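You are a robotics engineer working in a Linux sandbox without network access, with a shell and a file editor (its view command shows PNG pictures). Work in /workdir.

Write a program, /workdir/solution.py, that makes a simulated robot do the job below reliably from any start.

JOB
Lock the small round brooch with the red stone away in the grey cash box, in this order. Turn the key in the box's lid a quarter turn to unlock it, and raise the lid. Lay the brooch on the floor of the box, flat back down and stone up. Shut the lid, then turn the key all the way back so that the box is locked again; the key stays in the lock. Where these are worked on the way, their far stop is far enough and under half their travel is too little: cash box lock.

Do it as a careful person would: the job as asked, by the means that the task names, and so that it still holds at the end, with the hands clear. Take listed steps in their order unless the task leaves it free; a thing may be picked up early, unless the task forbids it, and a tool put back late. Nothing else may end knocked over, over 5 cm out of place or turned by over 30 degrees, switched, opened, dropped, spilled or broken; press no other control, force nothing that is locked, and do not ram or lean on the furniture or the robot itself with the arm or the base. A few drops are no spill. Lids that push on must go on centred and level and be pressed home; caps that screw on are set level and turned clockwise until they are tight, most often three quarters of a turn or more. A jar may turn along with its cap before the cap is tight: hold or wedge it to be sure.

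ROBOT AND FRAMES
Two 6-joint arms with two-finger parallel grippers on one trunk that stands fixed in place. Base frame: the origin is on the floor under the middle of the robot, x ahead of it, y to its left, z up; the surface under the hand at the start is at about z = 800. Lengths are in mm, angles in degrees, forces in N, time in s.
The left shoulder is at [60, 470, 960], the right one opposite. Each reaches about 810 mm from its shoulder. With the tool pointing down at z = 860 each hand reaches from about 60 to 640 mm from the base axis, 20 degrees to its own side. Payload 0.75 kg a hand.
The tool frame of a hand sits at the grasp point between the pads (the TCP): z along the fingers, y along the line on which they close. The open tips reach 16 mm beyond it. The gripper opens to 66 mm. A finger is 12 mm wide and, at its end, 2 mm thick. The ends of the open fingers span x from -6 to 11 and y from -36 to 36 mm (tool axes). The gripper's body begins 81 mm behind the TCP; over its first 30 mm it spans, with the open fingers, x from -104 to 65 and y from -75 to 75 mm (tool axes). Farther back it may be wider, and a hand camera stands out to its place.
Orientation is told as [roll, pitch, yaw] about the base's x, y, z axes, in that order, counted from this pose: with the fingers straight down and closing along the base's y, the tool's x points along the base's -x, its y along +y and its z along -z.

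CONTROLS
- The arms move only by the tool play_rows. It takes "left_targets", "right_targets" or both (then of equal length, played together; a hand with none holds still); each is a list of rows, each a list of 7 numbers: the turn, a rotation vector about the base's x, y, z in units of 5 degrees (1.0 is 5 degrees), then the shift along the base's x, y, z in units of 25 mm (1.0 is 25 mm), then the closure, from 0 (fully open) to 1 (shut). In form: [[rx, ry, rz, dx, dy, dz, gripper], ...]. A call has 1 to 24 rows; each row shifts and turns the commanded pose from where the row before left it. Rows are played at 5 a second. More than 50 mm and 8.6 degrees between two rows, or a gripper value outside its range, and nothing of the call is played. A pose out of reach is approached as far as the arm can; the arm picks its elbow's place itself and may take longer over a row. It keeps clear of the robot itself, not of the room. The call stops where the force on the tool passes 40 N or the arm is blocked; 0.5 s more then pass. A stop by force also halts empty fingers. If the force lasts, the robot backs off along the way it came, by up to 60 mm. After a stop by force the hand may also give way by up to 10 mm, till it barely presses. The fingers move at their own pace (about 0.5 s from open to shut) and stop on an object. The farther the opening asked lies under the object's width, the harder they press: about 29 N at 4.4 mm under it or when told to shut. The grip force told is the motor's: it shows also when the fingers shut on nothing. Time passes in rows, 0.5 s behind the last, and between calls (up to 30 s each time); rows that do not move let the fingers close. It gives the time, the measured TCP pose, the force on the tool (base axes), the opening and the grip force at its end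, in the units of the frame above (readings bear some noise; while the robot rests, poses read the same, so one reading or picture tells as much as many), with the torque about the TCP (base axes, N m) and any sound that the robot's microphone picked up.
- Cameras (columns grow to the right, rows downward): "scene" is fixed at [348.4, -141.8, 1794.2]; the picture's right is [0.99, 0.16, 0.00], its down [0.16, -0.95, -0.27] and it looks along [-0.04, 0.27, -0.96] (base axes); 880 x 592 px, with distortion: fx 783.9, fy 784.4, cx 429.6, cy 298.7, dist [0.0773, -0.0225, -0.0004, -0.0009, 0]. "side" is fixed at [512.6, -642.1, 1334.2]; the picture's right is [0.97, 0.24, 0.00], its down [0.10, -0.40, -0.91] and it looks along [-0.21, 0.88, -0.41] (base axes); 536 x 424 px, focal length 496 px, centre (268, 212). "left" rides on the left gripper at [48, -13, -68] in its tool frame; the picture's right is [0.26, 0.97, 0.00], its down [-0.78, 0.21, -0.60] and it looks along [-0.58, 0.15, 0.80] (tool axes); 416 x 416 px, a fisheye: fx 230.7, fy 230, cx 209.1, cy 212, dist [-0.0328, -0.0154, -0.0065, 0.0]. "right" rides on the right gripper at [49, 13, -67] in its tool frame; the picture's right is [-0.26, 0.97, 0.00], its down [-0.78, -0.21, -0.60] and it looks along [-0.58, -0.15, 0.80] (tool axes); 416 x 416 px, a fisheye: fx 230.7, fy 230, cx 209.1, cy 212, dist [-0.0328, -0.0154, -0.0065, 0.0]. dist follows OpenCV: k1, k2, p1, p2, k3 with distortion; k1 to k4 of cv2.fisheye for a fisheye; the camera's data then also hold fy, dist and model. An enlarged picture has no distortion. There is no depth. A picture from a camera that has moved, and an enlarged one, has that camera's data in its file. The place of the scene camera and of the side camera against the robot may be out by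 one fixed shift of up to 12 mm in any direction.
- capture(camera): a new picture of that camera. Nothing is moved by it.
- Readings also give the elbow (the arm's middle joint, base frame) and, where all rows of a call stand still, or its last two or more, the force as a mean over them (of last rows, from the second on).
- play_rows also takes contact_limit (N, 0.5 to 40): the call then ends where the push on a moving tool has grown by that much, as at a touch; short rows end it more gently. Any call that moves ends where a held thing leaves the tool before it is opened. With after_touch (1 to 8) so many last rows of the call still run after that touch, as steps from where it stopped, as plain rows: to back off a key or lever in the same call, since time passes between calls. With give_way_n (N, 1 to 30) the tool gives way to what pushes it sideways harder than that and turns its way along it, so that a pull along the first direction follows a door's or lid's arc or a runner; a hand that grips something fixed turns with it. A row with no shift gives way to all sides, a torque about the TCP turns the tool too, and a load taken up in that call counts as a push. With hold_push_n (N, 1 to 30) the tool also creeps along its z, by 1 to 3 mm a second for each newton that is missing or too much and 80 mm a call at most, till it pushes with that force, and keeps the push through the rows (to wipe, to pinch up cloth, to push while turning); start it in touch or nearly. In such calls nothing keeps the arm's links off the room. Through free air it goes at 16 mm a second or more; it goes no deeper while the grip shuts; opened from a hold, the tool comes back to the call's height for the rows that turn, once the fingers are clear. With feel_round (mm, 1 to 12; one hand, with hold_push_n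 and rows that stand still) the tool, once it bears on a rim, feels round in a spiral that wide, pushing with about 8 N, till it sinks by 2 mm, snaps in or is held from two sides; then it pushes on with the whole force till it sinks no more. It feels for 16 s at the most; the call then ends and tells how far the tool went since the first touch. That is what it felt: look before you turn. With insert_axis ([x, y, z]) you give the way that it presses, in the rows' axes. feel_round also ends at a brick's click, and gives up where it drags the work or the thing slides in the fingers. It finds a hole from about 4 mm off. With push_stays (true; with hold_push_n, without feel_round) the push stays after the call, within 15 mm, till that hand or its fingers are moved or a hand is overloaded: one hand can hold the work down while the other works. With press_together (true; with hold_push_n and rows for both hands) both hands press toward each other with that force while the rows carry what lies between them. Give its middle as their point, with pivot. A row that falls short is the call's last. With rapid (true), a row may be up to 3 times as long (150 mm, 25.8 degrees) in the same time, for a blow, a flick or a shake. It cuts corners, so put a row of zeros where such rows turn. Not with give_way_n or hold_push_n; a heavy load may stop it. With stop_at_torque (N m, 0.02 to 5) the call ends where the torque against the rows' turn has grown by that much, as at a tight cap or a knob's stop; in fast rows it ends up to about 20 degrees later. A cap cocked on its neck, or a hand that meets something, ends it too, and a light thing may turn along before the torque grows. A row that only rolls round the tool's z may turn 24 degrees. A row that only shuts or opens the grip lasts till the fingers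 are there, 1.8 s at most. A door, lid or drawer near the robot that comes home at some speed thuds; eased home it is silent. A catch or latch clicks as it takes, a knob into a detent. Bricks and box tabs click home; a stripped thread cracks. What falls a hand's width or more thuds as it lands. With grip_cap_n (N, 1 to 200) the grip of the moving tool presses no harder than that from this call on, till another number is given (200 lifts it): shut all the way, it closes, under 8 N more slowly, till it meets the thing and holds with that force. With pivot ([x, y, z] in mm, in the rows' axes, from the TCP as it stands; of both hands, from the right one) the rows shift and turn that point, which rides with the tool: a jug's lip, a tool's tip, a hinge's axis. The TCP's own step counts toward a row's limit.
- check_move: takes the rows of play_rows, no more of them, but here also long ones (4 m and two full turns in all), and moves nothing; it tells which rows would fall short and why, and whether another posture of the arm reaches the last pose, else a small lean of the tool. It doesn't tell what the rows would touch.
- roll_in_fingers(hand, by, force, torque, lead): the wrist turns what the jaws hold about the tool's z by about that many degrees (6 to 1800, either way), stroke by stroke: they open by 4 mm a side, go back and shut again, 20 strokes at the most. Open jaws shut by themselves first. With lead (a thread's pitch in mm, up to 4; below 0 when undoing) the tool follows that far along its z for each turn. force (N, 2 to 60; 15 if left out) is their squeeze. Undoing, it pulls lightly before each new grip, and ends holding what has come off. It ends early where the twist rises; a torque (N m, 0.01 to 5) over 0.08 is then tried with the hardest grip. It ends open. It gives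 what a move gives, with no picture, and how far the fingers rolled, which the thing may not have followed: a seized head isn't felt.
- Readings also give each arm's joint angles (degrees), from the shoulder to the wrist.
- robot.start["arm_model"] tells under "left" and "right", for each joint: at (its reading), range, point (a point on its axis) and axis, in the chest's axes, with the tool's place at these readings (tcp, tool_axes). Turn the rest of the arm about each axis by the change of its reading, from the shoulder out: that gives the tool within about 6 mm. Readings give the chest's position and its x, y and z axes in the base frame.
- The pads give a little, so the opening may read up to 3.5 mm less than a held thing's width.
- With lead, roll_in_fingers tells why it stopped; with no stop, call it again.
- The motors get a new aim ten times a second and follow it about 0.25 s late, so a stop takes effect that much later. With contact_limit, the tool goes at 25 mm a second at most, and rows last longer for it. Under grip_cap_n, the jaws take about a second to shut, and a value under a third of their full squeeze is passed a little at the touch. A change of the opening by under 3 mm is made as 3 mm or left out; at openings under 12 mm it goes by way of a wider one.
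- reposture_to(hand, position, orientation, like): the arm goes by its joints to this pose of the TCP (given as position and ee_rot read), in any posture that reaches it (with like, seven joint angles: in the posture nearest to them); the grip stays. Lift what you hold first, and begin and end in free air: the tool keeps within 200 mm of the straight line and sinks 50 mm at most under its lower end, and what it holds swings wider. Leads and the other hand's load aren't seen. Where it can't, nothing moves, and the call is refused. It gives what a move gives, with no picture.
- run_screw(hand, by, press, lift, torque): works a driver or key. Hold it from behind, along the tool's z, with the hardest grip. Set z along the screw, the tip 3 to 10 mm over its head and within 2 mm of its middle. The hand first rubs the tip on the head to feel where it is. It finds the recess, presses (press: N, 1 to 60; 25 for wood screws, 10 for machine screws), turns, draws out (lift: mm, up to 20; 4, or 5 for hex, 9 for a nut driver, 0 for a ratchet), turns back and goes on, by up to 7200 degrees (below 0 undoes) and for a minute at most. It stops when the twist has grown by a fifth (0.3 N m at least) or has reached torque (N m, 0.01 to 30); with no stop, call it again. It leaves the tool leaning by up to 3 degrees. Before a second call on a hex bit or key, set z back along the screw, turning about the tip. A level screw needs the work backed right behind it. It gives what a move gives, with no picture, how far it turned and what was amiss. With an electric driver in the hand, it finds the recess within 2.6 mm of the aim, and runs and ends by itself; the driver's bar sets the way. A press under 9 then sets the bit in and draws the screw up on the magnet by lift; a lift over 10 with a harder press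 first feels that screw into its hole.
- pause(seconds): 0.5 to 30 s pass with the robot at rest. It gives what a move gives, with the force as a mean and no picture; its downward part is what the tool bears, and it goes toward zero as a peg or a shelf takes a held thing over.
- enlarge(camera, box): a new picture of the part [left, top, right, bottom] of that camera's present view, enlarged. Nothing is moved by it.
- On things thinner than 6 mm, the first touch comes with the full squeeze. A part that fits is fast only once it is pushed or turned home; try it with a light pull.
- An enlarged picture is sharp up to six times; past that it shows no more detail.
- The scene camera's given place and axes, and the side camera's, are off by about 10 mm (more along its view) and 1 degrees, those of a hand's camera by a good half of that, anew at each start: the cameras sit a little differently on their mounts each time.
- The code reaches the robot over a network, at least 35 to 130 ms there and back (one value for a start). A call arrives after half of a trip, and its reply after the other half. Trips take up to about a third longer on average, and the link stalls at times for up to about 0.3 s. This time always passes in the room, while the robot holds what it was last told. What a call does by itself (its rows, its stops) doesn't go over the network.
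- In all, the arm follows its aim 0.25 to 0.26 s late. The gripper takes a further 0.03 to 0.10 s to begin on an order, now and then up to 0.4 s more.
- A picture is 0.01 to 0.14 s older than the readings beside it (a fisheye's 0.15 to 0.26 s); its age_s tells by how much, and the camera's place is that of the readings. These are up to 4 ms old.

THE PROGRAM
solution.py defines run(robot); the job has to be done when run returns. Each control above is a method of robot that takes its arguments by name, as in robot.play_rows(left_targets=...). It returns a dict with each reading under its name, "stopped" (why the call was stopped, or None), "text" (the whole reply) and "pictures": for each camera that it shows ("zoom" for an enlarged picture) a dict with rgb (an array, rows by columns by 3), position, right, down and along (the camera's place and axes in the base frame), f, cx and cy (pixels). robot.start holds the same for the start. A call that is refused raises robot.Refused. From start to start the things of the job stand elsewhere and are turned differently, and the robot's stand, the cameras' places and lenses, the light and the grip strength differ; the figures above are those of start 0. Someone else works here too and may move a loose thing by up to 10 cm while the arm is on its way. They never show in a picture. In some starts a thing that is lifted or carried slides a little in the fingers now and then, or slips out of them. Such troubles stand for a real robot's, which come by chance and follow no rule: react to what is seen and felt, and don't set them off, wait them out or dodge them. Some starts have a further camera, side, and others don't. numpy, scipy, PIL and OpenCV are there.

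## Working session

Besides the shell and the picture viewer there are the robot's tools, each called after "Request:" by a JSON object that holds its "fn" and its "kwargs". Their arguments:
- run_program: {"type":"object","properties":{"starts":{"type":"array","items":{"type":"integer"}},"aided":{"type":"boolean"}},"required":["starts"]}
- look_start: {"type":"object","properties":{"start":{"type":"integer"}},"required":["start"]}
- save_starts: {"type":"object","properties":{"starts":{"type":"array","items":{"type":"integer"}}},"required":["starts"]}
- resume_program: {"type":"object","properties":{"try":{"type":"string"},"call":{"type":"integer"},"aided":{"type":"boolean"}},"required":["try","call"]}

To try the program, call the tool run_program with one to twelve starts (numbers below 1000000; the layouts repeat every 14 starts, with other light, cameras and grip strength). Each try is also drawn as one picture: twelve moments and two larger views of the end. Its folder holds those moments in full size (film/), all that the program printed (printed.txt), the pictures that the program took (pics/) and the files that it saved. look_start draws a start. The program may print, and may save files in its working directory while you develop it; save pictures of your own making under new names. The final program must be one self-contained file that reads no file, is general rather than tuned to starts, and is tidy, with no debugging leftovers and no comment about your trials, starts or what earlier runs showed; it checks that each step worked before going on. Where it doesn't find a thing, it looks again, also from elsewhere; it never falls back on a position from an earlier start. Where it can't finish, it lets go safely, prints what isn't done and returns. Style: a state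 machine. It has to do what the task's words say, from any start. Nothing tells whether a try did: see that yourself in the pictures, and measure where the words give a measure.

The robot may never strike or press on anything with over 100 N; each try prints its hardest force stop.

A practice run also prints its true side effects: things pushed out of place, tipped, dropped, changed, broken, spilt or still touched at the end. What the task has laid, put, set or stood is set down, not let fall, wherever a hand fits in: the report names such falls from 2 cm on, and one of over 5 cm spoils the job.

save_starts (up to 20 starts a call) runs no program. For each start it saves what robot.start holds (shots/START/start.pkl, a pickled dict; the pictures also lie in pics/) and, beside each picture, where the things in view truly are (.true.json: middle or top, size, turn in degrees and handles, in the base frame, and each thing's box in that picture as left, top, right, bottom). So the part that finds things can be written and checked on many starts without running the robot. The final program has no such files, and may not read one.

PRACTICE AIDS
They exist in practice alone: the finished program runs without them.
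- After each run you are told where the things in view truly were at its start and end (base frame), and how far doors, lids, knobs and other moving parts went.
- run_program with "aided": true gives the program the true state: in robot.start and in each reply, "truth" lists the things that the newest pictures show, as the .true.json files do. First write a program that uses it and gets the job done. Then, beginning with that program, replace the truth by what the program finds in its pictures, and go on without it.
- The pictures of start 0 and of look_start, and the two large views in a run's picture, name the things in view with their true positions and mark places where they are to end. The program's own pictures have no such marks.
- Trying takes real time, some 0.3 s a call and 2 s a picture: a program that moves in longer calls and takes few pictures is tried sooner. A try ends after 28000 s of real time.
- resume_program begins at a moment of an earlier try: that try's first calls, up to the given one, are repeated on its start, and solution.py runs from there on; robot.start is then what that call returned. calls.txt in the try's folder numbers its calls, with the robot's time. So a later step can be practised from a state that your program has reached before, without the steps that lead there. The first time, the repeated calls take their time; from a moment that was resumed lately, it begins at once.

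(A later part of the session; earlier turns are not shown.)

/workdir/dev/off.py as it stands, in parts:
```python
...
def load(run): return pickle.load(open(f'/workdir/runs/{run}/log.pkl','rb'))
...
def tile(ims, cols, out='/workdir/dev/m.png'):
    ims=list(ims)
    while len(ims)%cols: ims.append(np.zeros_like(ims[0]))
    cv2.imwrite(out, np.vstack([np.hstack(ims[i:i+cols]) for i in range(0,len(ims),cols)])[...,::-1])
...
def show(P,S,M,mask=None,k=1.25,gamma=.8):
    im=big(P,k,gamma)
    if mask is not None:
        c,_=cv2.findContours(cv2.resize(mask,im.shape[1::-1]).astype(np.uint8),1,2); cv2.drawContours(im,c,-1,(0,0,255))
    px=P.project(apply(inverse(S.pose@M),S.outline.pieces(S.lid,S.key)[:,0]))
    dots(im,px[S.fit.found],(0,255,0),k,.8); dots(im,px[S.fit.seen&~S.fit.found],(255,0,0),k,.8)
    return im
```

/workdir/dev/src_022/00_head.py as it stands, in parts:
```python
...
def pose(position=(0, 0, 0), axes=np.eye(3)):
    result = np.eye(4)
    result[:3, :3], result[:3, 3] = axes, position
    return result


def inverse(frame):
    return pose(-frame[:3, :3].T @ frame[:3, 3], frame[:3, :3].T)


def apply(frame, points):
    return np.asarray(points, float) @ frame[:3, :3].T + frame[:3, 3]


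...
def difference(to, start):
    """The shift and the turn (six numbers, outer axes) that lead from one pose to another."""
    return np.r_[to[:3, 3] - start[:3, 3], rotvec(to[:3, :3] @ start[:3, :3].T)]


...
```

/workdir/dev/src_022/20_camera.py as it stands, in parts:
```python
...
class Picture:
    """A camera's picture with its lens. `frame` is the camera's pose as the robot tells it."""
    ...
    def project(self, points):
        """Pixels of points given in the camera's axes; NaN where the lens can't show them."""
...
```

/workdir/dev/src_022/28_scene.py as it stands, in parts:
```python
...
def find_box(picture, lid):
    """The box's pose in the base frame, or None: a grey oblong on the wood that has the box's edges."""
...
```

```bash
cd /workdir; cat src/40_paths.py
```

```text
# ---------------------------------------------------------------- where the hand goes

def leaning(hand, place, lean):
    """The turn that tilts a hand pointing down at `place` back toward its shoulder."""
    return turn(np.cross(hand.outward(place), [0, 0, 1]) * lean)


def backed(target, distance):
    return shifted(target, -distance * target[:3, 2])


def survey_pose(hand, spin=45):
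    """High over the front of the box, clear of the lid whether that is open or shut."""
    return pose(BOW + [0, 0, 85] - 30 * hand.outward(BOW), leaning(hand, BOW, 25) @ aim(spin, 90))


def key_pose(hand, lean, key):
    """The fingers on either side of the bow, with the wrist's roll axis through its middle."""
    return backed(pose(BOW, leaning(hand, BOW, lean) @ aim(90 - key, 90)), 9.5)


def over_key(hand, lean, key):
    """Clear of the bow, and leaning a little more to keep the elbow bent."""
    return backed(key_pose(hand, lean + 3, key), 35)


# The lid has no stay, so it rides between the open fingers all the way. The lower fingertip lifts
# the tab, slides in under the rim once the lid has grown light, and moves along to the near corner,
# which is all that the arm can reach of the open lid.
CAGE_OPENING = 42.0
UNHOOKED = -3.0                 # in angles of the lid: the fingertip is under the tab and clear of it
HOOKED, CAGED = 28.0, 32.0      # the fingertip slides in or out between these angles of the lid
LID_PATH = np.array([
    # lid angle; place on the lid that the tool's axis meets; fingertips beyond it; heading; dip
    [UNHOOKED, -87.6, 20, 83.9, 7, 0, 20],
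    [0, -87.6, 20, 83.9, 7, 0, 20],
    [HOOKED, -87.6, 20, 83.9, 8, 0, 48],
    [CAGED, -87.5, 20, 86.5, 32, 0, 50],
    [42, -85, 22, 85, 25, 0, 48],
    [52, -85, 58, 83, 25, 14, 50],
    [70, -85, 112, 78, 30, 48, 42],
    [85, -77, 125, 74, 33, 56, 32],
    [LID_OPEN, -68, 125, 72, 32, 60, 22]])


def cage_pose(hand, lid):
    x, y, z, depth, heading, dip = (np.interp(lid, LID_PATH[:, 0], column) for column in LID_PATH.T[1:])
    raised, ahead = lid_frame(lid), aim(-hand.sign * heading, dip)[:, 2]
    across = unit(np.cross(hand.sign * raised[:3, 2], ahead))
    axes = np.array([across, np.cross(ahead, across), ahead]).T
    return backed(pose(apply(raised, [x, hand.sign * y, z]), axes), TIP - depth)


def cage_path(hand, start, end):
    """Poses that take the lid from one angle to another, slowly near its stops and where the finger slides in."""
    angles = [start]
    while angles[-1] != end:
        pace = np.interp(angles[-1], [2, 8, HOOKED - 3, HOOKED, CAGED, CAGED + 3, 85, 92], [0.35, 2, 2, 0.6, 0.6, 2, 2, 0.6])
        angles.append(np.clip(end, angles[-1] - pace, angles[-1] + pace))
    return [cage_pose(hand, angle) for angle in angles]


def cage_angle(hand):
    """The angle of the lid that goes best with where the hand is."""
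    return min(np.arange(UNHOOKED, LID_OPEN, 0.5), key=lambda lid: np.linalg.norm(hand.miss(cage_pose(hand, lid))))


def tab_approach(hand):
    """From free air down to just short of the tab."""
    under = cage_pose(hand, UNHOOKED)
    return [pose([-140, hand.sign * 25, 165], aim(0, 50, hand.sign * 45)),
            shifted(under, [-35, 0, 37]), shifted(under, [-16, 0, 2])]


def corner_approach(hand):
    """From free air to just short of the open lid's corner."""
    return [pose([-40, hand.sign * 110, 215], aim(-hand.sign * 45, 60)),
            pose([50, hand.sign * 170, 225], aim(-hand.sign * 58, 35)), backed(cage_pose(hand, LID_OPEN), 60)]


def hand_hull(opening):
    """Points on the outside of the hand: fingers, rail and cameras."""
    fingers = [on_finger([(x * width, out, z) for x in (-1, 1) for width, out, z in
                          [(5, 2, 16), (9, 12, -5), (13, 20, -25), (21, 5, -25), (16, 36, -44), (28, 7, -50)]], side, opening)
               for side in (-1, 1)]
    blocks = [cuboid_strokes(vec(*low), vec(*high), 15)[:, 0] for low, high in
              [((-25, -76, -111), (25, 76, -81)), ((40, -28, -90), (65, 28, -62)), ((-104, -26, -111), (-55, 26, -70))]]
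    return np.concatenate(fingers + blocks)


def gap_to_cuboid(points, low, high):
    return np.linalg.norm(np.maximum(np.maximum(low - points, points - high), 0), axis=-1)


def clearance(target, opening):
    """How far the hand keeps from the walls of the box and from its open lid."""
    points = apply(target, hand_hull(opening))
    walls = np.hypot((np.abs(points[:, :2]) - BODY[1][:2]).max(axis=1), np.maximum(points[:, 2] - BODY[1][2], 0))
    return min(walls.min(), gap_to_cuboid(apply(inverse(lid_frame(LID_OPEN)), points), *LID).min())


GRASP_OPENING = 60.0
GRASP_HEIGHT = 3.6          # of the fingertips over the ground, below the middle of the brooch's beads
CARRY_HEIGHT = 78.0         # of the brooch over the table


def search_pose(hand, x, y, heading):
    def looking_down(lean):
        return pose([x, y, 175], aim(heading, 90 - lean))

    return looking_down(hand.least_lean(looking_down, 3))


def grasp_pose(place, heading, lean, rise=0.0):
    """The fingertips on either side of a brooch that lies at `place`, or so much higher."""
    axes = aim(heading, 90 - lean)
    tips = place + [0, 0, GRASP_HEIGHT + rise] + 3 * axes[:, 2] * [1, 1, 0]
    return pose(tips - axes @ [FINGER_MIDDLE, 0, TIP], axes)


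def plan_grasp(hand, place, clutter):
    """The heading and lean that take the brooch with the hand most upright and clear of other things, or None."""
    plans = []
    for heading in -hand.sign * np.arange(-45, 136, 15):
        least = hand.least_lean(lambda lean: grasp_pose(place, heading, lean, CARRY_HEIGHT), 12)
        for lean in range(least, 36, 6):
            grasp = grasp_pose(place, heading, lean)
            room = clearance(grasp, GRASP_OPENING)
            beside = np.abs((clutter - place) @ aim(heading, 90))
            crowded = np.sum((beside[:, 0] < 14) & (beside[:, 1] < 45))
            if room > 3:
                plans.append((2 * min(room, 18) - lean - 0.05 * abs(heading + hand.sign * 20) - crowded, heading, lean))
    return max(plans)[1:] if plans else None
```

```bash
cd /workdir; cat src/50_job.py
```

```text
# ---------------------------------------------------------------- the job

class Job:
    """The state machine: each state does one step, checks it and returns the next state."""

    MOST_SETBACKS = 12

    def __init__(self, robot):
        self.robot = robot
        self.troubles = (Setback, robot.Refused, np.linalg.LinAlgError)
        self.arms = [Arm(robot, side) for side in ("left", "right")]
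        self.fixed_cameras = [camera for camera in ("scene", "side") if camera in robot.start["pictures"]]
        self.parking = cycle([(340, 400, 1080), (250, 480, 1120), (380, 250, 1150)])
        self.survey_spins = cycle([45, 20, 70])
        self.hand = None                                        # the hand at work
        self.lid, self.key, self.laid = LID_SHUT, LOCKED, False  # as last seen
        self.brooch = self.plan = None                          # where it lies, and how to take it
        self.riding = False                                     # the lid rests on the fingers
        self.rest = None                                        # the pose that sets the held brooch down
        self.way_out = []                                       # poses that lead from the work to free air

    def run(self):
        state, setbacks = self.locate, 0
        while state:
            try:
                state = state()
            except self.troubles as trouble:
                setbacks += 1
                print(f"{state.__name__}: {trouble}")
                state = self.recover if setbacks <= self.MOST_SETBACKS else self.give_up

    def next_step(self):
        if not self.hand.arm.command_known:
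            return self.survey
        if self.lid == LID_OPEN and not self.laid:
            return self.seek_brooch
        if self.hand.sign * self.hand.box_pose[1, 3] < -10:
            return self.change_hands
        if self.lid == LID_OPEN:
            return self.shut_lid
        if self.laid:
            return self.finish if self.key == LOCKED else self.lock
        return self.raise_lid if self.key == UNLOCKED else self.unlock

    # ---- finding the box

    def park(self, arm, place):
        arm.reposture(arm.chain.solve(pose(vec(*place) * [1, arm.sign, 1], FINGERS_DOWN), arm.joints))

    def locate(self):
        """Clear the view, find the box, and take the nearer arm."""
        place = next(self.parking)
        for arm in self.arms:
            self.park(arm, place)
        for camera in self.fixed_cameras + ["left", "right"]:
            box = find_box(capture(self.robot, camera), self.lid)
            if box is not None:
                self.hand = Hand(self.arms[0 if box[1, 3] > 0 else 1], box)
                return self.survey
        raise Setback("the cash box is not in sight")

    def withdraw(self):
        self.hand.move(survey_pose(self.hand))
        self.park(self.hand.arm, (340, 400, 1080))

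    def change_hands(self):
        self.withdraw()
        self.hand = Hand(self.arms[self.hand.arm is self.arms[0]], self.hand.box_pose)
        return self.survey

    def survey(self):
        """From above the box, see how hand, lid and key stand."""
        hand, arm = self.hand, self.hand.arm
        for _ in range(3):
            hand.move(survey_pose(hand, next(self.survey_spins)), step=35, opening=50, grip_cap_n=FULL_GRIP)
            if not arm.command_known:
                arm.reposture(arm.joints)
            view = hand.picture()
            lid = hand.look(view, (self.lid, LID_OPEN - self.lid), self.key)
            if lid is not None:
                self.lid = LID_OPEN if lid > LID_OPEN / 2 else LID_SHUT
                if self.lid == LID_SHUT:
                    self.note_key(view, self.key, 12)
                return self.next_step()
            hand.unsettle_box(40)
        self.hand = None
        raise Setback("the box can't be made out from close by")

    def sight(self, lid, others=(), lid_spread=0.01, within=5.0):
        """Sight the box, and see that its lid is at this angle rather than at one of the others."""
        view = self.hand.picture()
        seen = self.hand.look(view, (lid, *others), self.key, lid_spread)
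        if seen is None:
            raise Setback("the box is not where it was")
        if abs(seen - lid) > within:
            raise Setback(f"the lid is at {seen:.0f} degrees instead of {lid:.0f}")
        return view

    # ---- the key

    def note_key(self, view, expected, within):
        key = read_key(view[0], self.hand.pose @ self.hand.mount, view[1])
        if key is None:
            raise Setback("the key can't be made out")
        self.key = expected if abs(key - expected) < within else key

    def unlock(self):
        return self.turn_key(UNLOCKED)

    def lock(self):
        return self.turn_key(LOCKED)

    def turn_key(self, goal):
        """Turn the key to its stop in a loose fork of the fingers, which can't bend it."""
        hand, arm = self.hand, self.hand.arm
        lean = hand.least_lean(lambda lean: key_pose(hand, lean, UNLOCKED / 2))
        start = np.clip(self.key, LOCKED, UNLOCKED)
        engaged = key_pose(hand, lean, start)
        hand.move(over_key(hand, lean, start), opening=44)
        self.sight(LID_SHUT)
        self.way_out = [over_key(hand, lean, UNLOCKED / 2)]
        hand.move(backed(engaged, 15), engaged, step=8)
        self.sight(LID_SHUT)
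        hand.trim(engaged, 0.8, 2)
        if np.linalg.norm(hand.miss(engaged) * [1, 1, 0.5]) > 2.5:
            raise Setback("the fingers are not centred on the key")
        fork = 7 + 0.22 * max(lean - 4, 0)
        arm.set_opening(fork + 8, rows=3)
        arm.set_opening(fork, rows=6, grip_cap_n=KEY_GRIP)
        self.key = UNLOCKED / 2
        at_stop = self.roll_key(engaged, 1 if goal == UNLOCKED else -1, abs(goal - start))
        arm.set_opening(50, rows=3, grip_cap_n=FULL_GRIP)
        hand.unsettle_box(6)
        hand.move(backed(hand.pose, 15), over_key(hand, lean, goal), step=15)
        self.way_out = []
        self.note_key(self.sight(LID_SHUT), goal, 12 if at_stop else 3)
        if self.key != goal:
            raise Setback(f"the key stands at {self.key:.0f} degrees instead of {goal:.0f}")
        return self.next_step()

    def roll_key(self, engaged, way, travel):
        """Roll the fork, keeping it on the bow, and tell whether the key's stop has pried at the fingers."""
        hand, strides = self.hand, 1 + int(travel / 24)
        for step, roll in enumerate([(travel + 4) / strides] * strides + [3.5] * 11, 1):
            miss = hand.miss(engaged)
            try:
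                hand.nudge(np.clip(miss - np.clip(miss, -1.5, 1.5), -3, 3), way * roll)
            except Stopped as stop:
                if "left the tool" not in str(stop):    # the loose fork doesn't always touch the bow
                    raise
            if hand.arm.squeeze > (5.5 if step >= strides else 14):
                return True
        return False

    # ---- the lid

    def swing_lid(self, start, end):
        """Take the lid along between two angles, and see that it hasn't stayed behind or fallen."""
        hand = self.hand
        self.riding = True
        hand.follow(cage_path(hand, start, end))
        hand.unsettle_box(5)
        lid = hand.look(hand.picture(), (end, LID_SHUT, LID_OPEN), self.key, 3)
        if lid is not None and abs(lid - end) > 15:
            self.riding, self.way_out = False, [backed(hand.pose, 50)]
            raise Setback("the lid did not come along")

    def raise_lid(self):
        hand = self.hand
        high, facing, near = tab_approach(hand)
        hand.move(high, facing, opening=CAGE_OPENING)
        self.way_out = [facing, high]
        self.sight(LID_SHUT)
        hand.move(near, step=12)
        self.way_out = [near, facing, high]
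        self.sight(LID_SHUT)
        hand.move(cage_pose(hand, UNHOOKED), step=5)
        hand.trim(cage_pose(hand, UNHOOKED), 2.5, 1.2)
        self.swing_lid(UNHOOKED, HOOKED)
        hand.follow(cage_path(hand, HOOKED, LID_OPEN))
        self.riding, self.way_out = False, corner_approach(hand)[::-1]
        hand.unsettle_box(8)
        hand.arm.set_opening(GRASP_OPENING)
        hand.move(self.way_out[0], step=12)
        self.sight(LID_OPEN, [LID_SHUT], lid_spread=3, within=8)
        self.lid = LID_OPEN
        self.leave()
        return self.next_step()

    def shut_lid(self):
        hand = self.hand
        approach = corner_approach(hand)
        hand.move(shifted(hand.pose, [-20, 0, 50]), *approach, opening=GRASP_OPENING)
        self.way_out = approach[::-1]
        self.sight(LID_OPEN, [LID_SHUT])
        hand.move(cage_pose(hand, LID_OPEN), step=10)
        hand.arm.set_opening(CAGE_OPENING)
        self.swing_lid(LID_OPEN, CAGED)
        self.swing_lid(CAGED, HOOKED)
        self.lower_lid(HOOKED)
        hand.move(*self.way_out[:2], step=10)
        self.way_out = self.way_out[2:]
        self.sight(LID_SHUT, [LID_OPEN], lid_spread=2, within=1.5)
        self.lid = LID_SHUT
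        self.leave()
        return self.next_step()

    def lower_lid(self, start):
        self.hand.follow(cage_path(self.hand, start, UNHOOKED))
        self.riding, self.way_out = False, tab_approach(self.hand)[::-1]
        self.hand.unsettle_box(8)

    # ---- the brooch

    def spot_brooch(self):
        """Look for the brooch with the hand's camera, and plan how to take it."""
        hand = self.hand
        picture, hidden = view = hand.picture()
        hand.look(view, [LID_OPEN], self.key)
        camera = hand.pose @ hand.mount
        self.brooch = find_brooch(picture, camera, hidden)
        if self.brooch is not None:
            self.plan = plan_grasp(hand, self.brooch, find_clutter(picture, camera, hidden, self.brooch))
        return self.brooch is not None

    def search_places(self):
        """Where to look: in front of the box, into it, to both sides, and where a fixed camera suggests."""
        hand = self.hand
        for x, y, heading in ((-160, 20, 0), (-10, 45, 50), (-130, 170, 0), (-150, -40, 60)):
            yield x, hand.sign * y, -hand.sign * heading
        for camera in self.fixed_cameras:
            self.withdraw()
            picture = capture(self.robot, camera)
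            place = find_brooch(picture, inverse(hand.box_pose) @ picture.frame)
            if place is not None:
                yield min(place[0], -40), place[1], -hand.sign * 45

    def seek_brooch(self):
        hand = self.hand
        for place in self.search_places():
            hand.move(search_pose(hand, *place), opening=GRASP_OPENING)
            if self.spot_brooch():
                return self.pick_brooch
        raise Setback("the brooch is not in sight")

    def pick_brooch(self):
        hand, arm = self.hand, self.hand.arm
        for _ in range(5):
            if self.plan is None:
                return self.out_of_reach()
            place, (heading, lean) = self.brooch, self.plan
            self.way_out = [grasp_pose(place, heading, lean, CARRY_HEIGHT)]
            hand.move(*self.way_out, grasp_pose(place, heading, lean, 22), step=18, opening=GRASP_OPENING)
            if not self.spot_brooch():
                raise Setback("the brooch is gone from where it lay")
            if np.linalg.norm(self.brooch - place) < 10:
                break
            self.leave()
        else:
            raise Setback("the brooch is seen in a different place each time")
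        grasp = grasp_pose(self.brooch, heading, lean)
        hand.move(shifted(grasp, [0, 0, 16]), shifted(grasp, [0, 0, 2]), step=5)
        hand.trim(grasp, 1.8, 1.0)
        self.rest, self.plan = grasp, (heading, lean)
        arm.set_opening(0, rows=6, grip_cap_n=BROOCH_GRIP)
        self.check_hold()
        hand.move(shifted(grasp, [0, 0, CARRY_HEIGHT - place[2]]), step=12)
        self.check_hold()
        return self.lay_brooch

    def out_of_reach(self):
        if over_floor(self.brooch):     # it lies right, where no hand fits in
            self.laid = True
            return self.next_step()
        if self.hand.sign * apply(self.hand.box_pose, self.brooch)[1] < 0:
            return self.change_hands
        raise Setback("the brooch lies where no hand can take it")

    def holding(self):
        return 1.5 * BROOCH_RADIUS < self.hand.arm.opening < 2.2 * BROOCH_RADIUS and self.hand.arm.squeeze > 4

    def check_hold(self):
        if not self.holding():
            raise Setback("the brooch is not between the fingers")

    def lay_brooch(self):
        hand = self.hand
        place, heading = vec(0, hand.sign * 22, BOX_FLOOR), -hand.sign * 58
        lean = hand.least_lean(lambda lean: grasp_pose(place, heading, lean, 50), min(self.plan[1], 20))
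        above = grasp_pose(place, heading, lean, CARRY_HEIGHT - BOX_FLOOR)
        hand.move(above, step=18)
        self.rest, self.way_out = grasp_pose(place, heading, lean), [above]
        self.sight(LID_OPEN)
        self.set_down()
        self.leave()
        if not (self.spot_brooch() and over_floor(self.brooch)):
            raise Setback("the brooch does not lie stone up in the box")
        self.laid = True
        return self.next_step()

    def set_down(self):
        hand, rest = self.hand, self.rest
        hand.move(shifted(rest, [0, 0, hand.pose[2, 3] - rest[2, 3]]), shifted(rest, [0, 0, 14]), step=12)
        hand.move(shifted(rest, [0, 0, 1]), step=4)
        hand.trim(shifted(rest, [0, 0, 1]), 8, 1.5)
        self.check_hold()
        hand.arm.set_opening(GRASP_OPENING - 4, rows=4, grip_cap_n=FULL_GRIP)
        self.rest = None
        hand.move(shifted(rest, [0, 0, 20]), step=7)

    # ---- setbacks and the end

    def leave(self):
        while self.way_out:
            self.hand.move(self.way_out[0])
            del self.way_out[0]

    def let_go(self):
        """Put down whatever is on or in the fingers, and draw back into free air."""
        hand = self.hand
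        if self.riding:
            self.lower_lid(cage_angle(hand))
        elif self.rest is not None and self.holding():
            self.set_down()
        elif hand.arm.closure > 0.5:
            hand.arm.set_opening(50, rows=3, grip_cap_n=FULL_GRIP)
        self.rest = None
        self.leave()

    def recover(self):
        if self.hand is None:
            return self.locate
        self.let_go()
        self.hand.unsettle_box(15)
        return self.survey

    def finish(self):
        self.withdraw()
        print("The brooch is locked away in the cash box.")

    def give_up(self):
        try:
            if self.hand is not None:
                self.let_go()
                self.withdraw()
        except self.troubles as trouble:
            print(f"give_up: {trouble}")
        opened = self.laid or self.lid == LID_OPEN
        steps = {"unlock the box": opened or self.key == UNLOCKED, "raise the lid": opened,
                 "lay the brooch in": self.laid, "shut the lid": self.laid and self.lid == LID_SHUT,
                 "lock the box": self.laid and self.key == LOCKED}
        print("Not done:", ", ".join(step for step, done in steps.items() if not done) or "draw the hand back")


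def run(robot):
    Job(robot).run()
```

```bash
cd /workdir; cat dev/t13.py; cat dev/log.py dev/wrap.py dev/sum.py; cat dev/x1.py; ls runs/022_start38/pics | head -30; nproc
```

```text
exec(open('/workdir/dev/off.py').read())
import json
from PIL import Image
def ld(f): return Picture(dict(json.load(open(f[:-4]+'.json')),rgb=np.array(Image.open(f).convert('RGB'))))
if __name__=='__main__':
  _s=sight_box
  def sight_box(p,m,*a,**k):
    S=_s(p,m,*a,**k); print('   guess',(p.frame@inverse(m))[:2,3],'%.2f'%S.share,S.fit.found.sum(),'%.0f'%S.merit,end=';'); return S
  for f in sys.argv[1:]:
    b=find_box(ld(f),0); print('\n',f,None if b is None else difference(b,np.eye(4)))

import pickle
np.set_printoptions(precision=1, suppress=True, linewidth=200)
LOG = []
def keep(tag, r, **kw):
    LOG.append((tag, dict(r, **kw))); return r
def dump(): pickle.dump(LOG, open('log.pkl', 'wb'))
def thing(r, name):
    for t in r.get('truth') or []:
        if t['name'] == name and 'centre' in t: return t
def f2(v): return ' '.join('%5.2f' % x for x in v)
def f1(v): return ' '.join('%5.1f' % x for x in v)
def tr(r):
    t = lambda n: thing(r, n) or {}
    if not r.get('truth'): return ''
    return "| %s %s %s %s" % (t("cash box lock").get("now"), t("cash box lid").get("now"), t("cash box").get("centre", [0])[:2], t("cash box").get("yaw"))
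_out = open('dbg.txt', 'w')
def dbg(*a):
    print(*a, file=_out, flush=True)
def show(P,S,M,mask=None,k=1.5,gamma=.8):
    im=cv2.resize((255*(P.rgb/255)**gamma).astype(np.uint8),None,fx=k,fy=k,interpolation=cv2.INTER_CUBIC)
    px=P.project(apply(inverse(S.pose@M),S.outline.pieces(S.lid,S.key)[:,0]))
    for pts,col in ((px[S.fit.found],(0,255,0)),(px[S.fit.seen&~S.fit.found],(255,0,0))):
        for p in pts:
            if np.isfinite(p).all(): cv2.circle(im,(int(((p[0]+.5)*k-.5)*16),int(((p[1]+.5)*k-.5)*16)),12,col,-1,cv2.LINE_AA,4)
    return im
_sight_box = sight_box; _last = {'all': []}; _n = [0]
def sight_box(picture, mount, *a, **k):
    S = _sight_box(picture, mount, *a, **k); _last['all'].append((S, a)); return S
_look = Hand.look
def look(self, view, *a, **k):
    before = self.pose; _last['all'] = []; r = _look(self, view, *a, **k); _n[0] += 1
    S, a = max(_last['all'], key=lambda x: x[0].share + (x[0].lid == r))
    cv2.imwrite('look%03d.jpg' % _n[0], show(view[0], S, self.mount)[..., ::-1])
    hook = 'hook ' + f1(apply(inverse(lid_frame(S.lid)) @ self.pose, [FINGER_MIDDLE, -self.sign * self.arm.opening / 2, TIP])) if 10 < S.lid < 50 else ''
    dbg('  look%03d' % _n[0], 'BAD' if r is None else 'ok ', S.fit.found.sum(), '%.2f' % S.share, 'at', f1(self.pose[:3, 3]), 'innov', f1(difference(S.pose, before)[:3]), 'lid %.1f' % S.lid, hook, tr(self.arm.reply))
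    LOG.append(dict(n=_n[0], data=view[0].data, mount=self.mount, expected=a[0], spread=a[1], opening=self.arm.opening, pose=self.pose, q=self.arm.joints, state=_last.get('state'), truth=self.arm.reply.get('truth'), side=self.arm.side))
    return r
Hand.look = look
_note = Arm.note
def note(self, reply):
    self.reply = reply; self.force = reply[self.side + '_wrist_force']
    odd = [reply.get('stopped'), reply.get('heard')] + [k for k in reply if 'reach' in k]
    if any(odd): dbg('  !!', reply['clock'], [str(x)[:75] for x in odd], 'F', f1(self.force))
    _note(self, reply)
Arm.note = note
_pinit = Picture.__init__
def pinit(self, data): _pinit(self, data); self.data = data
Picture.__init__ = pinit
import functools
def _wrap(name):
    f = getattr(Job, name)
    @functools.wraps(f)
    def g(self, *a, **k):
        _last['state'] = name; _last['job'] = self
        dbg('==', name, self.hand.arm.reply['clock'] if self.hand else '')
        try: return f(self, *a, **k)
        except Stopped: raise
        except Exception as e: dbg('  SETBACK', e); raise
    setattr(Job, name, g)
for _name in 'locate survey change_hands unlock lock raise_lid seek_brooch turn_brooch_over pick_brooch lay_brooch shut_lid recover finish give_up'.split():
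    if hasattr(Job, _name): _wrap(_name)
def _truebrooch():
    r = _last['job'].hand.arm.reply; b, c = thing(r, 'brooch'), thing(r, 'cash box')
    return f1(turn([0, 0, -90 - c['yaw']]) @ (vec(*b['centre']) - c['centre']) + [0, 0, 30]) if b and c else ''
_fb = find_brooch
def find_brooch(*a, **k):
    r = _fb(*a, **k); dbg('  brooch', r, 'true', _truebrooch()); return r
_pg = plan_grasp
def plan_grasp(hand, place, clutter, *a, **k):
    r = _pg(hand, place, clutter, *a, **k); dbg('  plan', r, 'clutter', len(clutter)); return r
_rk = read_key
def read_key(*a, **k):
    r = _rk(*a, **k); dbg('  read_key', r and round(r, 1)); return r
_so = Arm.set_opening
def set_opening(self, o, *a, **k):
    r = _so(self, o, *a, **k); H = _last['job'].hand
    dbg('  opening %.1f ->' % o, self.opening, 'sq', self.squeeze, 'tips', f1(apply(H.pose, [FINGER_MIDDLE, 0, TIP])), 'lean %.0f' % np.degrees(np.arccos(-H.pose[2, 2])), 'q', ' '.join('%.0f' % x for x in self.joints)); return r
Arm.set_opening = set_opening
_bw = Hand.nudge
def nudge(self, shift, spin=0):
    _bw(self, shift, spin)
    if abs(spin) > 2.6: dbg('  roll %.0f' % spin, 'bow', f1(apply(inverse(self.pose), BOW)), 'open', self.arm.opening, 'sq', self.arm.squeeze, tr(self.arm.reply))
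Hand.nudge = nudge
def run(robot):
    try: Job(robot).run()
    finally: dump()
_trace = open('trace.txt', 'w'); _play = Arm.play
def play(self, commands, *a, **k):
    try: _play(self, commands, *a, **k)
    finally:
        H = _last['job'].hand
        print('%5.1f' % self.reply['clock'], _last['state'][:6], 'n%d' % len(commands), 'lead', f1((self.command_joints - self.joints)[:5]), 'q3 %.0f' % self.joints[2], 'tips', f1(apply(H.pose, [0, 0, TIP])), 'F', ' '.join('%.0f' % x for x in self.force), file=_trace, flush=True)
Arm.play = play
import sys,glob,re
for run in sys.argv[1:]:
  for d in sorted(glob.glob(f'/workdir/runs/{run}_*'),key=lambda d:int(d.split('start')[1])):
    t=open(d+'/dbg.txt').read(); sh=[float(x) for x in re.findall(r'look\d+ \w+ +\d+ ([\d.]+)',t)]
    out=[d.split('/')[-1],'share min %.2f %.2f'%tuple(sorted(sh)[:2])]; st=''
    for l in t.splitlines():
        w=l.split()
        if w[0]=='==': st=w[1]
        elif w[0]=='!!': out.append('[%s:%s]'%(st,'slip' if 'left the' in l else 'force' if 'force on' in l else 'reach' if 'reach' in l else re.sub(r'\W|None','',l.split('[')[1].split(']')[0])[:30]))
        elif w[0]=='SETBACK' and 'was stopped' not in l: out.append('[%s:%s]'%(st,' '.join(w[1:])[:40]))
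        elif len(w)>1 and w[1]=='BAD': out.append(w[0]+'BAD')
        elif w[0]=='opening' and st in('pick_brooch','lay_brooch'): out.append('%s z%s o%s'%(st[:3],w[w.index('tips')+3],w[3]))
    zs=[float(x) for x in re.findall(r'bow +\S+ +\S+ +(\S+)',t)]; sq=[float(x) for x in re.findall(r'roll.* sq (\S+)',t)]
    out.append('hook '+' '.join(re.findall(r'hook +(\S+)',t)))
    if zs: out.append('bowz %.0f..%.0f sq %.0f'%(min(zs),max(zs),max(sq)))
    print(' '.join(out))
def _exp(self):
    hand, arm = self.hand, self.hand.arm; _last['state'] = 'exp'
    lean = hand.least_lean(lambda lean: [key_pose(hand, lean, UNLOCKED / 2)])
    p = backed(key_pose(hand, lean + 3, 45), 35)
    for dz in (25, -10):
        hand.move(shifted(p, [0, 0, dz])); hand.move(p, step=10)
        for i in range(4): arm.play([arm.command_joints] * 6)
    q = arm.joints.copy()
    for l2, l3 in ((-1.8, -.5), (-1.35, -.5), (-.9, -.5)):
        for i in range(3): arm.play([q + [0, l2, l3, 0, 0, 0]] * 8)
    return None
Job.raise_lid = _exp
000_left.json
000_left.png
000_right.json
000_right.png
000_scene.json
000_scene.png
000_side.json
000_side.png
003_scene.json
003_scene.png
004_side.json
004_side.png
005_left.json
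005_left.png
006_right.json
006_right.png
010_scene.json
010_scene.png
011_side.json
011_side.png
014_left.json
014_left.png
016_left.json
016_left.png
018_left.json
018_left.png
045_left.json
045_left.png
049_left.json
049_left.png
2
```

```bash
cd /workdir; cat dev/t9.py; cat dev/off.py; ls shots; ls runs | tr '\n' ' '
```

```text
exec(open('dev/off.py').read())
import json
_sb=sight_box; SH=[]
def sight_box(*a,**k):
    S=_sb(*a,**k); SH.append('%.2f'%S.share); return S
for run in ['010_start10','010_start1','011_start2','011_start4','011_start6','011_start11']:
    L=load(run); r=dict(L)['scene']; t0=time.time(); SH.clear(); B=find_box(pic(r))
    print(run, None if B is None else difference(B,pose(L[-2][1]['box'])),SH,time.time()-t0)
for s in range(20):
    st=pickle.load(open(f'shots/{s}/start.pkl','rb')); c=[t for f in glob.glob(f'shots/{s}/pics/*.true.json') for t in json.load(open(f))['things'] if t['name']=='cash box'][0]['centre']
    o=[]
    for cam in ('scene','side'):
        if cam in st['pictures']:
            SH.clear(); B=find_box(Picture(st['pictures'][cam])); o+=[cam,None if B is None else difference(B,pose(c))[[0,1,5]],' '.join(SH)]
    print(s,*o)
import glob, pickle, sys, time
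for f in sorted(glob.glob('/workdir/src/[0-4]*.py')): exec(open(f).read())
np.set_printoptions(precision=1, suppress=True, linewidth=200)
def f2(v): return ' '.join('%5.2f' % x for x in v)
def f1(v): return ' '.join('%5.1f' % x for x in v)
def thing(r, name):
    for t in r.get('truth') or []:
        if t['name'] == name and 'centre' in t: return t
def load(run): return pickle.load(open(f'/workdir/runs/{run}/log.pkl','rb'))
def pic(r): return Picture(list(r['pictures'].values())[0])
def tile(ims, cols, out='/workdir/dev/m.png'):
    ims=list(ims)
    while len(ims)%cols: ims.append(np.zeros_like(ims[0]))
    cv2.imwrite(out, np.vstack([np.hstack(ims[i:i+cols]) for i in range(0,len(ims),cols)])[...,::-1])
def big(P,k=2,gamma=1):
    return cv2.resize((255*(P.rgb/255)**gamma).astype(np.uint8),None,fx=k,fy=k,interpolation=cv2.INTER_CUBIC)
def dots(im,px,col,k=2,r=1):
    for p in np.reshape(px,(-1,2)):
        if np.isfinite(p).all(): cv2.circle(im,(int(((p[0]+.5)*k-.5)*16),int(((p[1]+.5)*k-.5)*16)),int(r*16),col,-1,cv2.LINE_AA,4)
def show(P,S,M,mask=None,k=1.25,gamma=.8):
    im=big(P,k,gamma)
    if mask is not None:
        c,_=cv2.findContours(cv2.resize(mask,im.shape[1::-1]).astype(np.uint8),1,2); cv2.drawContours(im,c,-1,(0,0,255))
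    px=P.project(apply(inverse(S.pose@M),S.outline.pieces(S.lid,S.key)[:,0]))
    dots(im,px[S.fit.found],(0,255,0),k,.8); dots(im,px[S.fit.seen&~S.fit.found],(255,0,0),k,.8)
    return im
0
1
10
11
12
13
14
15
16
17
18
19
2
3
4
5
6
7
8
9
002_start0 003_start0 004_start0 005_start0 006_start0 007_start0 008_start0 009_start0 010_start1 010_start10 011_start11 011_start2 011_start4 011_start6 012_start10 012_start4 013_start10 014_start10 015_start10 015_start4 016_start10 017_start10 017_start4 018_start14 018_start15 018_start16 018_start17 018_start19 018_start20 018_start21 018_start22 018_start23 018_start25 018_start26 018_start27 019_start16 019_start23 019_start25 020_start15 020_start24 020_start27 021_start15 022_start28 022_start29 022_start30 022_start31 022_start32 022_start33 022_start34 022_start37 022_start38 022_start39 022_start40 022_start41 
```

```bash
cd /workdir; cat > dev/t14.py <<'EOF'
exec(open('/workdir/dev/off.py').read())
import json
from PIL import Image
def ld(f): return Picture(dict(json.load(open(f[:-4]+'.json')),rgb=np.array(Image.open(f).convert('RGB'))))
_s=sight_box; ALL=[]
def sight_box(p,m,*a,**k):
    S=_s(p,m,*a,**k); ALL.append((S,m,difference(p.frame@inverse(m),np.eye(4))[[0,1,5]])); return S
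ims=[]
for f in sys.argv[1:]:
    ALL.clear(); P=ld(f); t0=time.time(); b=find_box(P,0); S,m,g=max(ALL,key=lambda a:a[0].merit)
    print(f.split('/')[1],None if b is None else difference(b,np.eye(4))[[0,1,5]],'guess',g,'state',S.fit.state[:6],' '.join('%.2f'%a[0].share for a in ALL),'%.1fs'%(time.time()-t0))
    im=show(P,S,m,k=2); c=(P.project(apply(inverse(S.pose@m),[0,0,60]))*2).astype(int); c=np.clip(c,300,np.array(im.shape[1::-1])-300)
    ims.append(im[c[1]-300:c[1]+300,c[0]-300:c[0]+300])
tile(ims[:4],2)
EOF
python3 dev/t14.py runs/022_start38/pics/003_scene.png runs/022_start38/pics/010_scene.png runs/0{18,19,20,21,22}*/pics/003_scene.png
```

```text
022_start38 None guess [530.  10.  -5.] state [-5.8 -0.8  1.3 -0.1 -0.1 -4.5] 0.60 0.42 0.35 0.21 0.25 1.9s
022_start38 None guess [530.  10.  -5.] state [-5.9 -0.7  1.6 -0.1 -0.  -4.5] 0.63 0.31 0.23 0.22 0.27 2.1s
018_start14 [510.5  39.1  -0.3] guess [500.  40.  -5.] state [-10.4   0.8  11.5   0.1   0.4  -4.7] 0.96 0.25 0.25 0.24 0.17 2.1s
018_start15 [ 546.4 -128.5    0.3] guess [ 535. -120.   -5.] state [-11.5   8.6  16.9   0.   -0.3  -5.3] 0.85 0.19 0.31 0.29 0.29 2.0s
018_start16 [581.2  59.8  -0.4] guess [575.  60.  -5.] state [-6.1  0.1  7.5  0.   0.7 -4.6] 0.97 0.42 0.30 0.21 0.31 2.1s
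018_start17 [513.  -38.7  -0.3] guess [510. -35.   0.] state [-3.1  3.6 -9.4 -0.2  0.6  0.3] 0.96 0.38 0.32 0.43 0.31 2.2s
018_start19 None guess [490. -70.  -5.] state [-13.2   4.2   2.2  -0.1   0.7  -5.4] 0.60 0.32 0.35 0.36 0.33 2.2s
018_start20 [486.4 117.9   0.6] guess [480. 125.  -5.] state [-6.4  7.2 11.7 -0.1 -0.5 -5.6] 0.94 0.16 0.20 0.19 0.28 2.1s
018_start21 [ 491.5 -153.     0.3] guess [ 490. -145.   -5.] state [-1.5  8.  15.4  0.3 -0.1 -5.3] 0.82 0.18 0.16 0.26 0.22 2.2s
018_start22 [ 497.2 -161.5   -0.9] guess [ 490. -160.    0.] state [-7.2  1.4 -5.3  0.2 -0.2  0.9] 0.94 0.39 0.28 0.17 0.28 2.3s
018_start23 [ 521.5 -113.5    0. ] guess [ 520. -110.   -5.] state [-1.4  3.5  3.9 -0.1  0.4 -5. ] 0.95 0.31 0.22 0.20 0.19 2.0s
018_start25 [534.3 -34.9  -0. ] guess [525. -30.   0.] state [-9.3  4.9  5.4 -0.1  0.3  0. ] 0.97 0.23 0.25 0.27 0.35 2.1s
018_start26 [550.8  63.3  -0.8] guess [545.  65.  -5.] state [-5.8  1.6  3.9 -0.1  0.1 -4.2] 0.97 0.27 0.36 0.35 0.31 1.9s
018_start27 [542.3  86.1   0. ] guess [540.  85.   0.] state [-2.3 -1.1 -7.5  0.  -0.1 -0. ] 0.93 0.32 0.35 0.17 0.31 2.0s
019_start16 [581.2  59.8  -0.4] guess [575.  60.  -5.] state [-6.1  0.1  7.5  0.   0.7 -4.6] 0.97 0.41 0.30 0.21 0.32 2.0s
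019_start23 [ 521.5 -113.5    0. ] guess [ 520. -110.   -5.] state [-1.4  3.5  3.9 -0.1  0.4 -5. ] 0.95 0.31 0.22 0.20 0.19 2.1s
019_start25 [534.3 -34.9  -0. ] guess [525. -30.   0.] state [-9.3  4.9  5.4 -0.1  0.3  0. ] 0.97 0.22 0.26 0.27 0.40 2.3sTraceback (most recent call last):
  File "/workdir/dev/t14.py", line 10, in <module>
    ALL.clear(); P=ld(f); t0=time.time(); b=find_box(P,0); S,m,g=max(ALL,key=lambda a:a[0].merit)
                   ~~^^^
  File "/workdir/dev/t14.py", line 4, in ld
    def ld(f): return Picture(dict(json.load(open(f[:-4]+'.json')),rgb=np.array(Image.open(f).convert('RGB'))))
                                             ~~~~^^^^^^^^^^^^^^^^
FileNotFoundError: [Errno 2] No such file or directory: 'runs/020*/pics/003_scene.json'
```

View /workdir/dev/m.png

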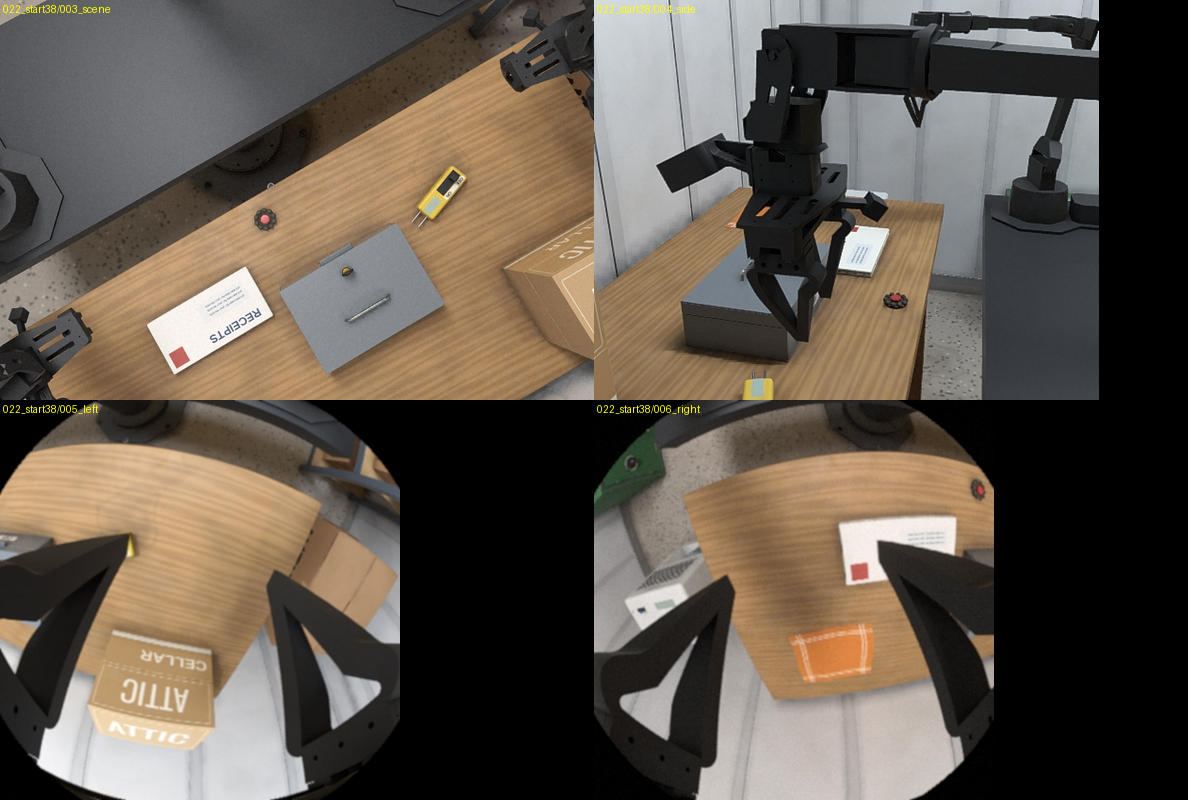

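```bash
cd /workdir; python3 dev/t14.py runs/022_start38/pics/003_scene.png runs/018_start19/pics/003_scene.png runs/018_start21/pics/003_scene.png runs/018_start15/pics/003_scene.png runs/022*/pics/003_scene.png
```

```text
022_start38 None guess [530.  10.  -5.] state [-5.8 -0.8  1.3 -0.1 -0.1 -4.5] 0.60 0.42 0.35 0.21 0.25 1.9s
018_start19 None guess [490. -70.  -5.] state [-13.2   4.2   2.2  -0.1   0.7  -5.4] 0.60 0.32 0.35 0.36 0.33 2.2s
018_start21 [ 491.5 -153.     0.3] guess [ 490. -145.   -5.] state [-1.5  8.  15.4  0.3 -0.1 -5.3] 0.82 0.18 0.16 0.26 0.22 2.1s
018_start15 [ 546.4 -128.5    0.3] guess [ 535. -120.   -5.] state [-11.5   8.6  16.9   0.   -0.3  -5.3] 0.85 0.19 0.31 0.29 0.29 2.0s
022_start28 [495.5  51.7  -0.4] guess [490.  55.  -5.] state [-5.6  3.2 15.6  0.  -0.2 -4.6] 0.80 0.23 0.22 0.21 0.39 1.8s
022_start29 None guess [ 555. -115.   -5.] state [-6.2  4.1  1.6 -0.1  0.1 -6. ] 0.63 0.20 0.50 0.28 0.37 2.0s
022_start30 [546.6  67.9  -0.2] guess [540.  65.  -5.] state [-6.6 -3.  16.4  0.3 -0.1 -4.8] 0.88 0.23 0.43 0.43 0.28 2.0s
022_start31 [526.  -43.9   0.8] guess [515. -40.   0.] state [-10.9   4.   15.6   0.1   0.1  -0.8] 0.81 0.28 0.23 0.22 0.23 1.8s
022_start32 [ 501.5 -144.3   -0.1] guess [ 495. -140.    0.] state [-6.5  4.3  2.   0.3  0.4  0.1] 0.95 0.28 0.30 0.32 0.40 2.2s
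022_start33 [493.1 -67.7  -0.3] guess [490. -65.  -5.] state [-3.1  2.7 -1.  -0.2  0.2 -4.7] 0.92 0.38 0.23 0.41 0.17 2.0s
022_start34 [498.8 104.9   0. ] guess [490. 105.  -5.] state [-8.7  0.1  7.4 -0.1  0.2 -5. ] 0.94 0.42 0.27 0.25 0.24 2.1s
022_start37 [ 505.1 -100.8    0.3] guess [500. -95.  -5.] state [-5.1  5.9  9.6 -0.2 -0.1 -5.3] 0.96 0.23 0.25 0.22 0.20 2.2s
022_start38 None guess [530.  10.  -5.] state [-5.8 -0.8  1.3 -0.1 -0.1 -4.5] 0.60 0.42 0.35 0.21 0.25 2.0s
022_start39 [533.1 -23.3   0.7] guess [525. -20.   0.] state [-8.1  3.4  6.7 -0.  -0.2 -0.7] 0.97 0.22 0.17 0.26 0.25 2.1s
022_start40 None guess [525.  55.  -5.] state [-13.8   8.1   3.2   0.2   0.   -5.3] 0.62 0.37 0.25 0.28 0.28 2.2s
022_start41 [561.   88.2   0.3] guess [545.  90.  -5.] state [-16.    1.8  17.1   0.1   0.   -5.3] 0.94 0.24 0.25 0.33 0.26 2.1s
```

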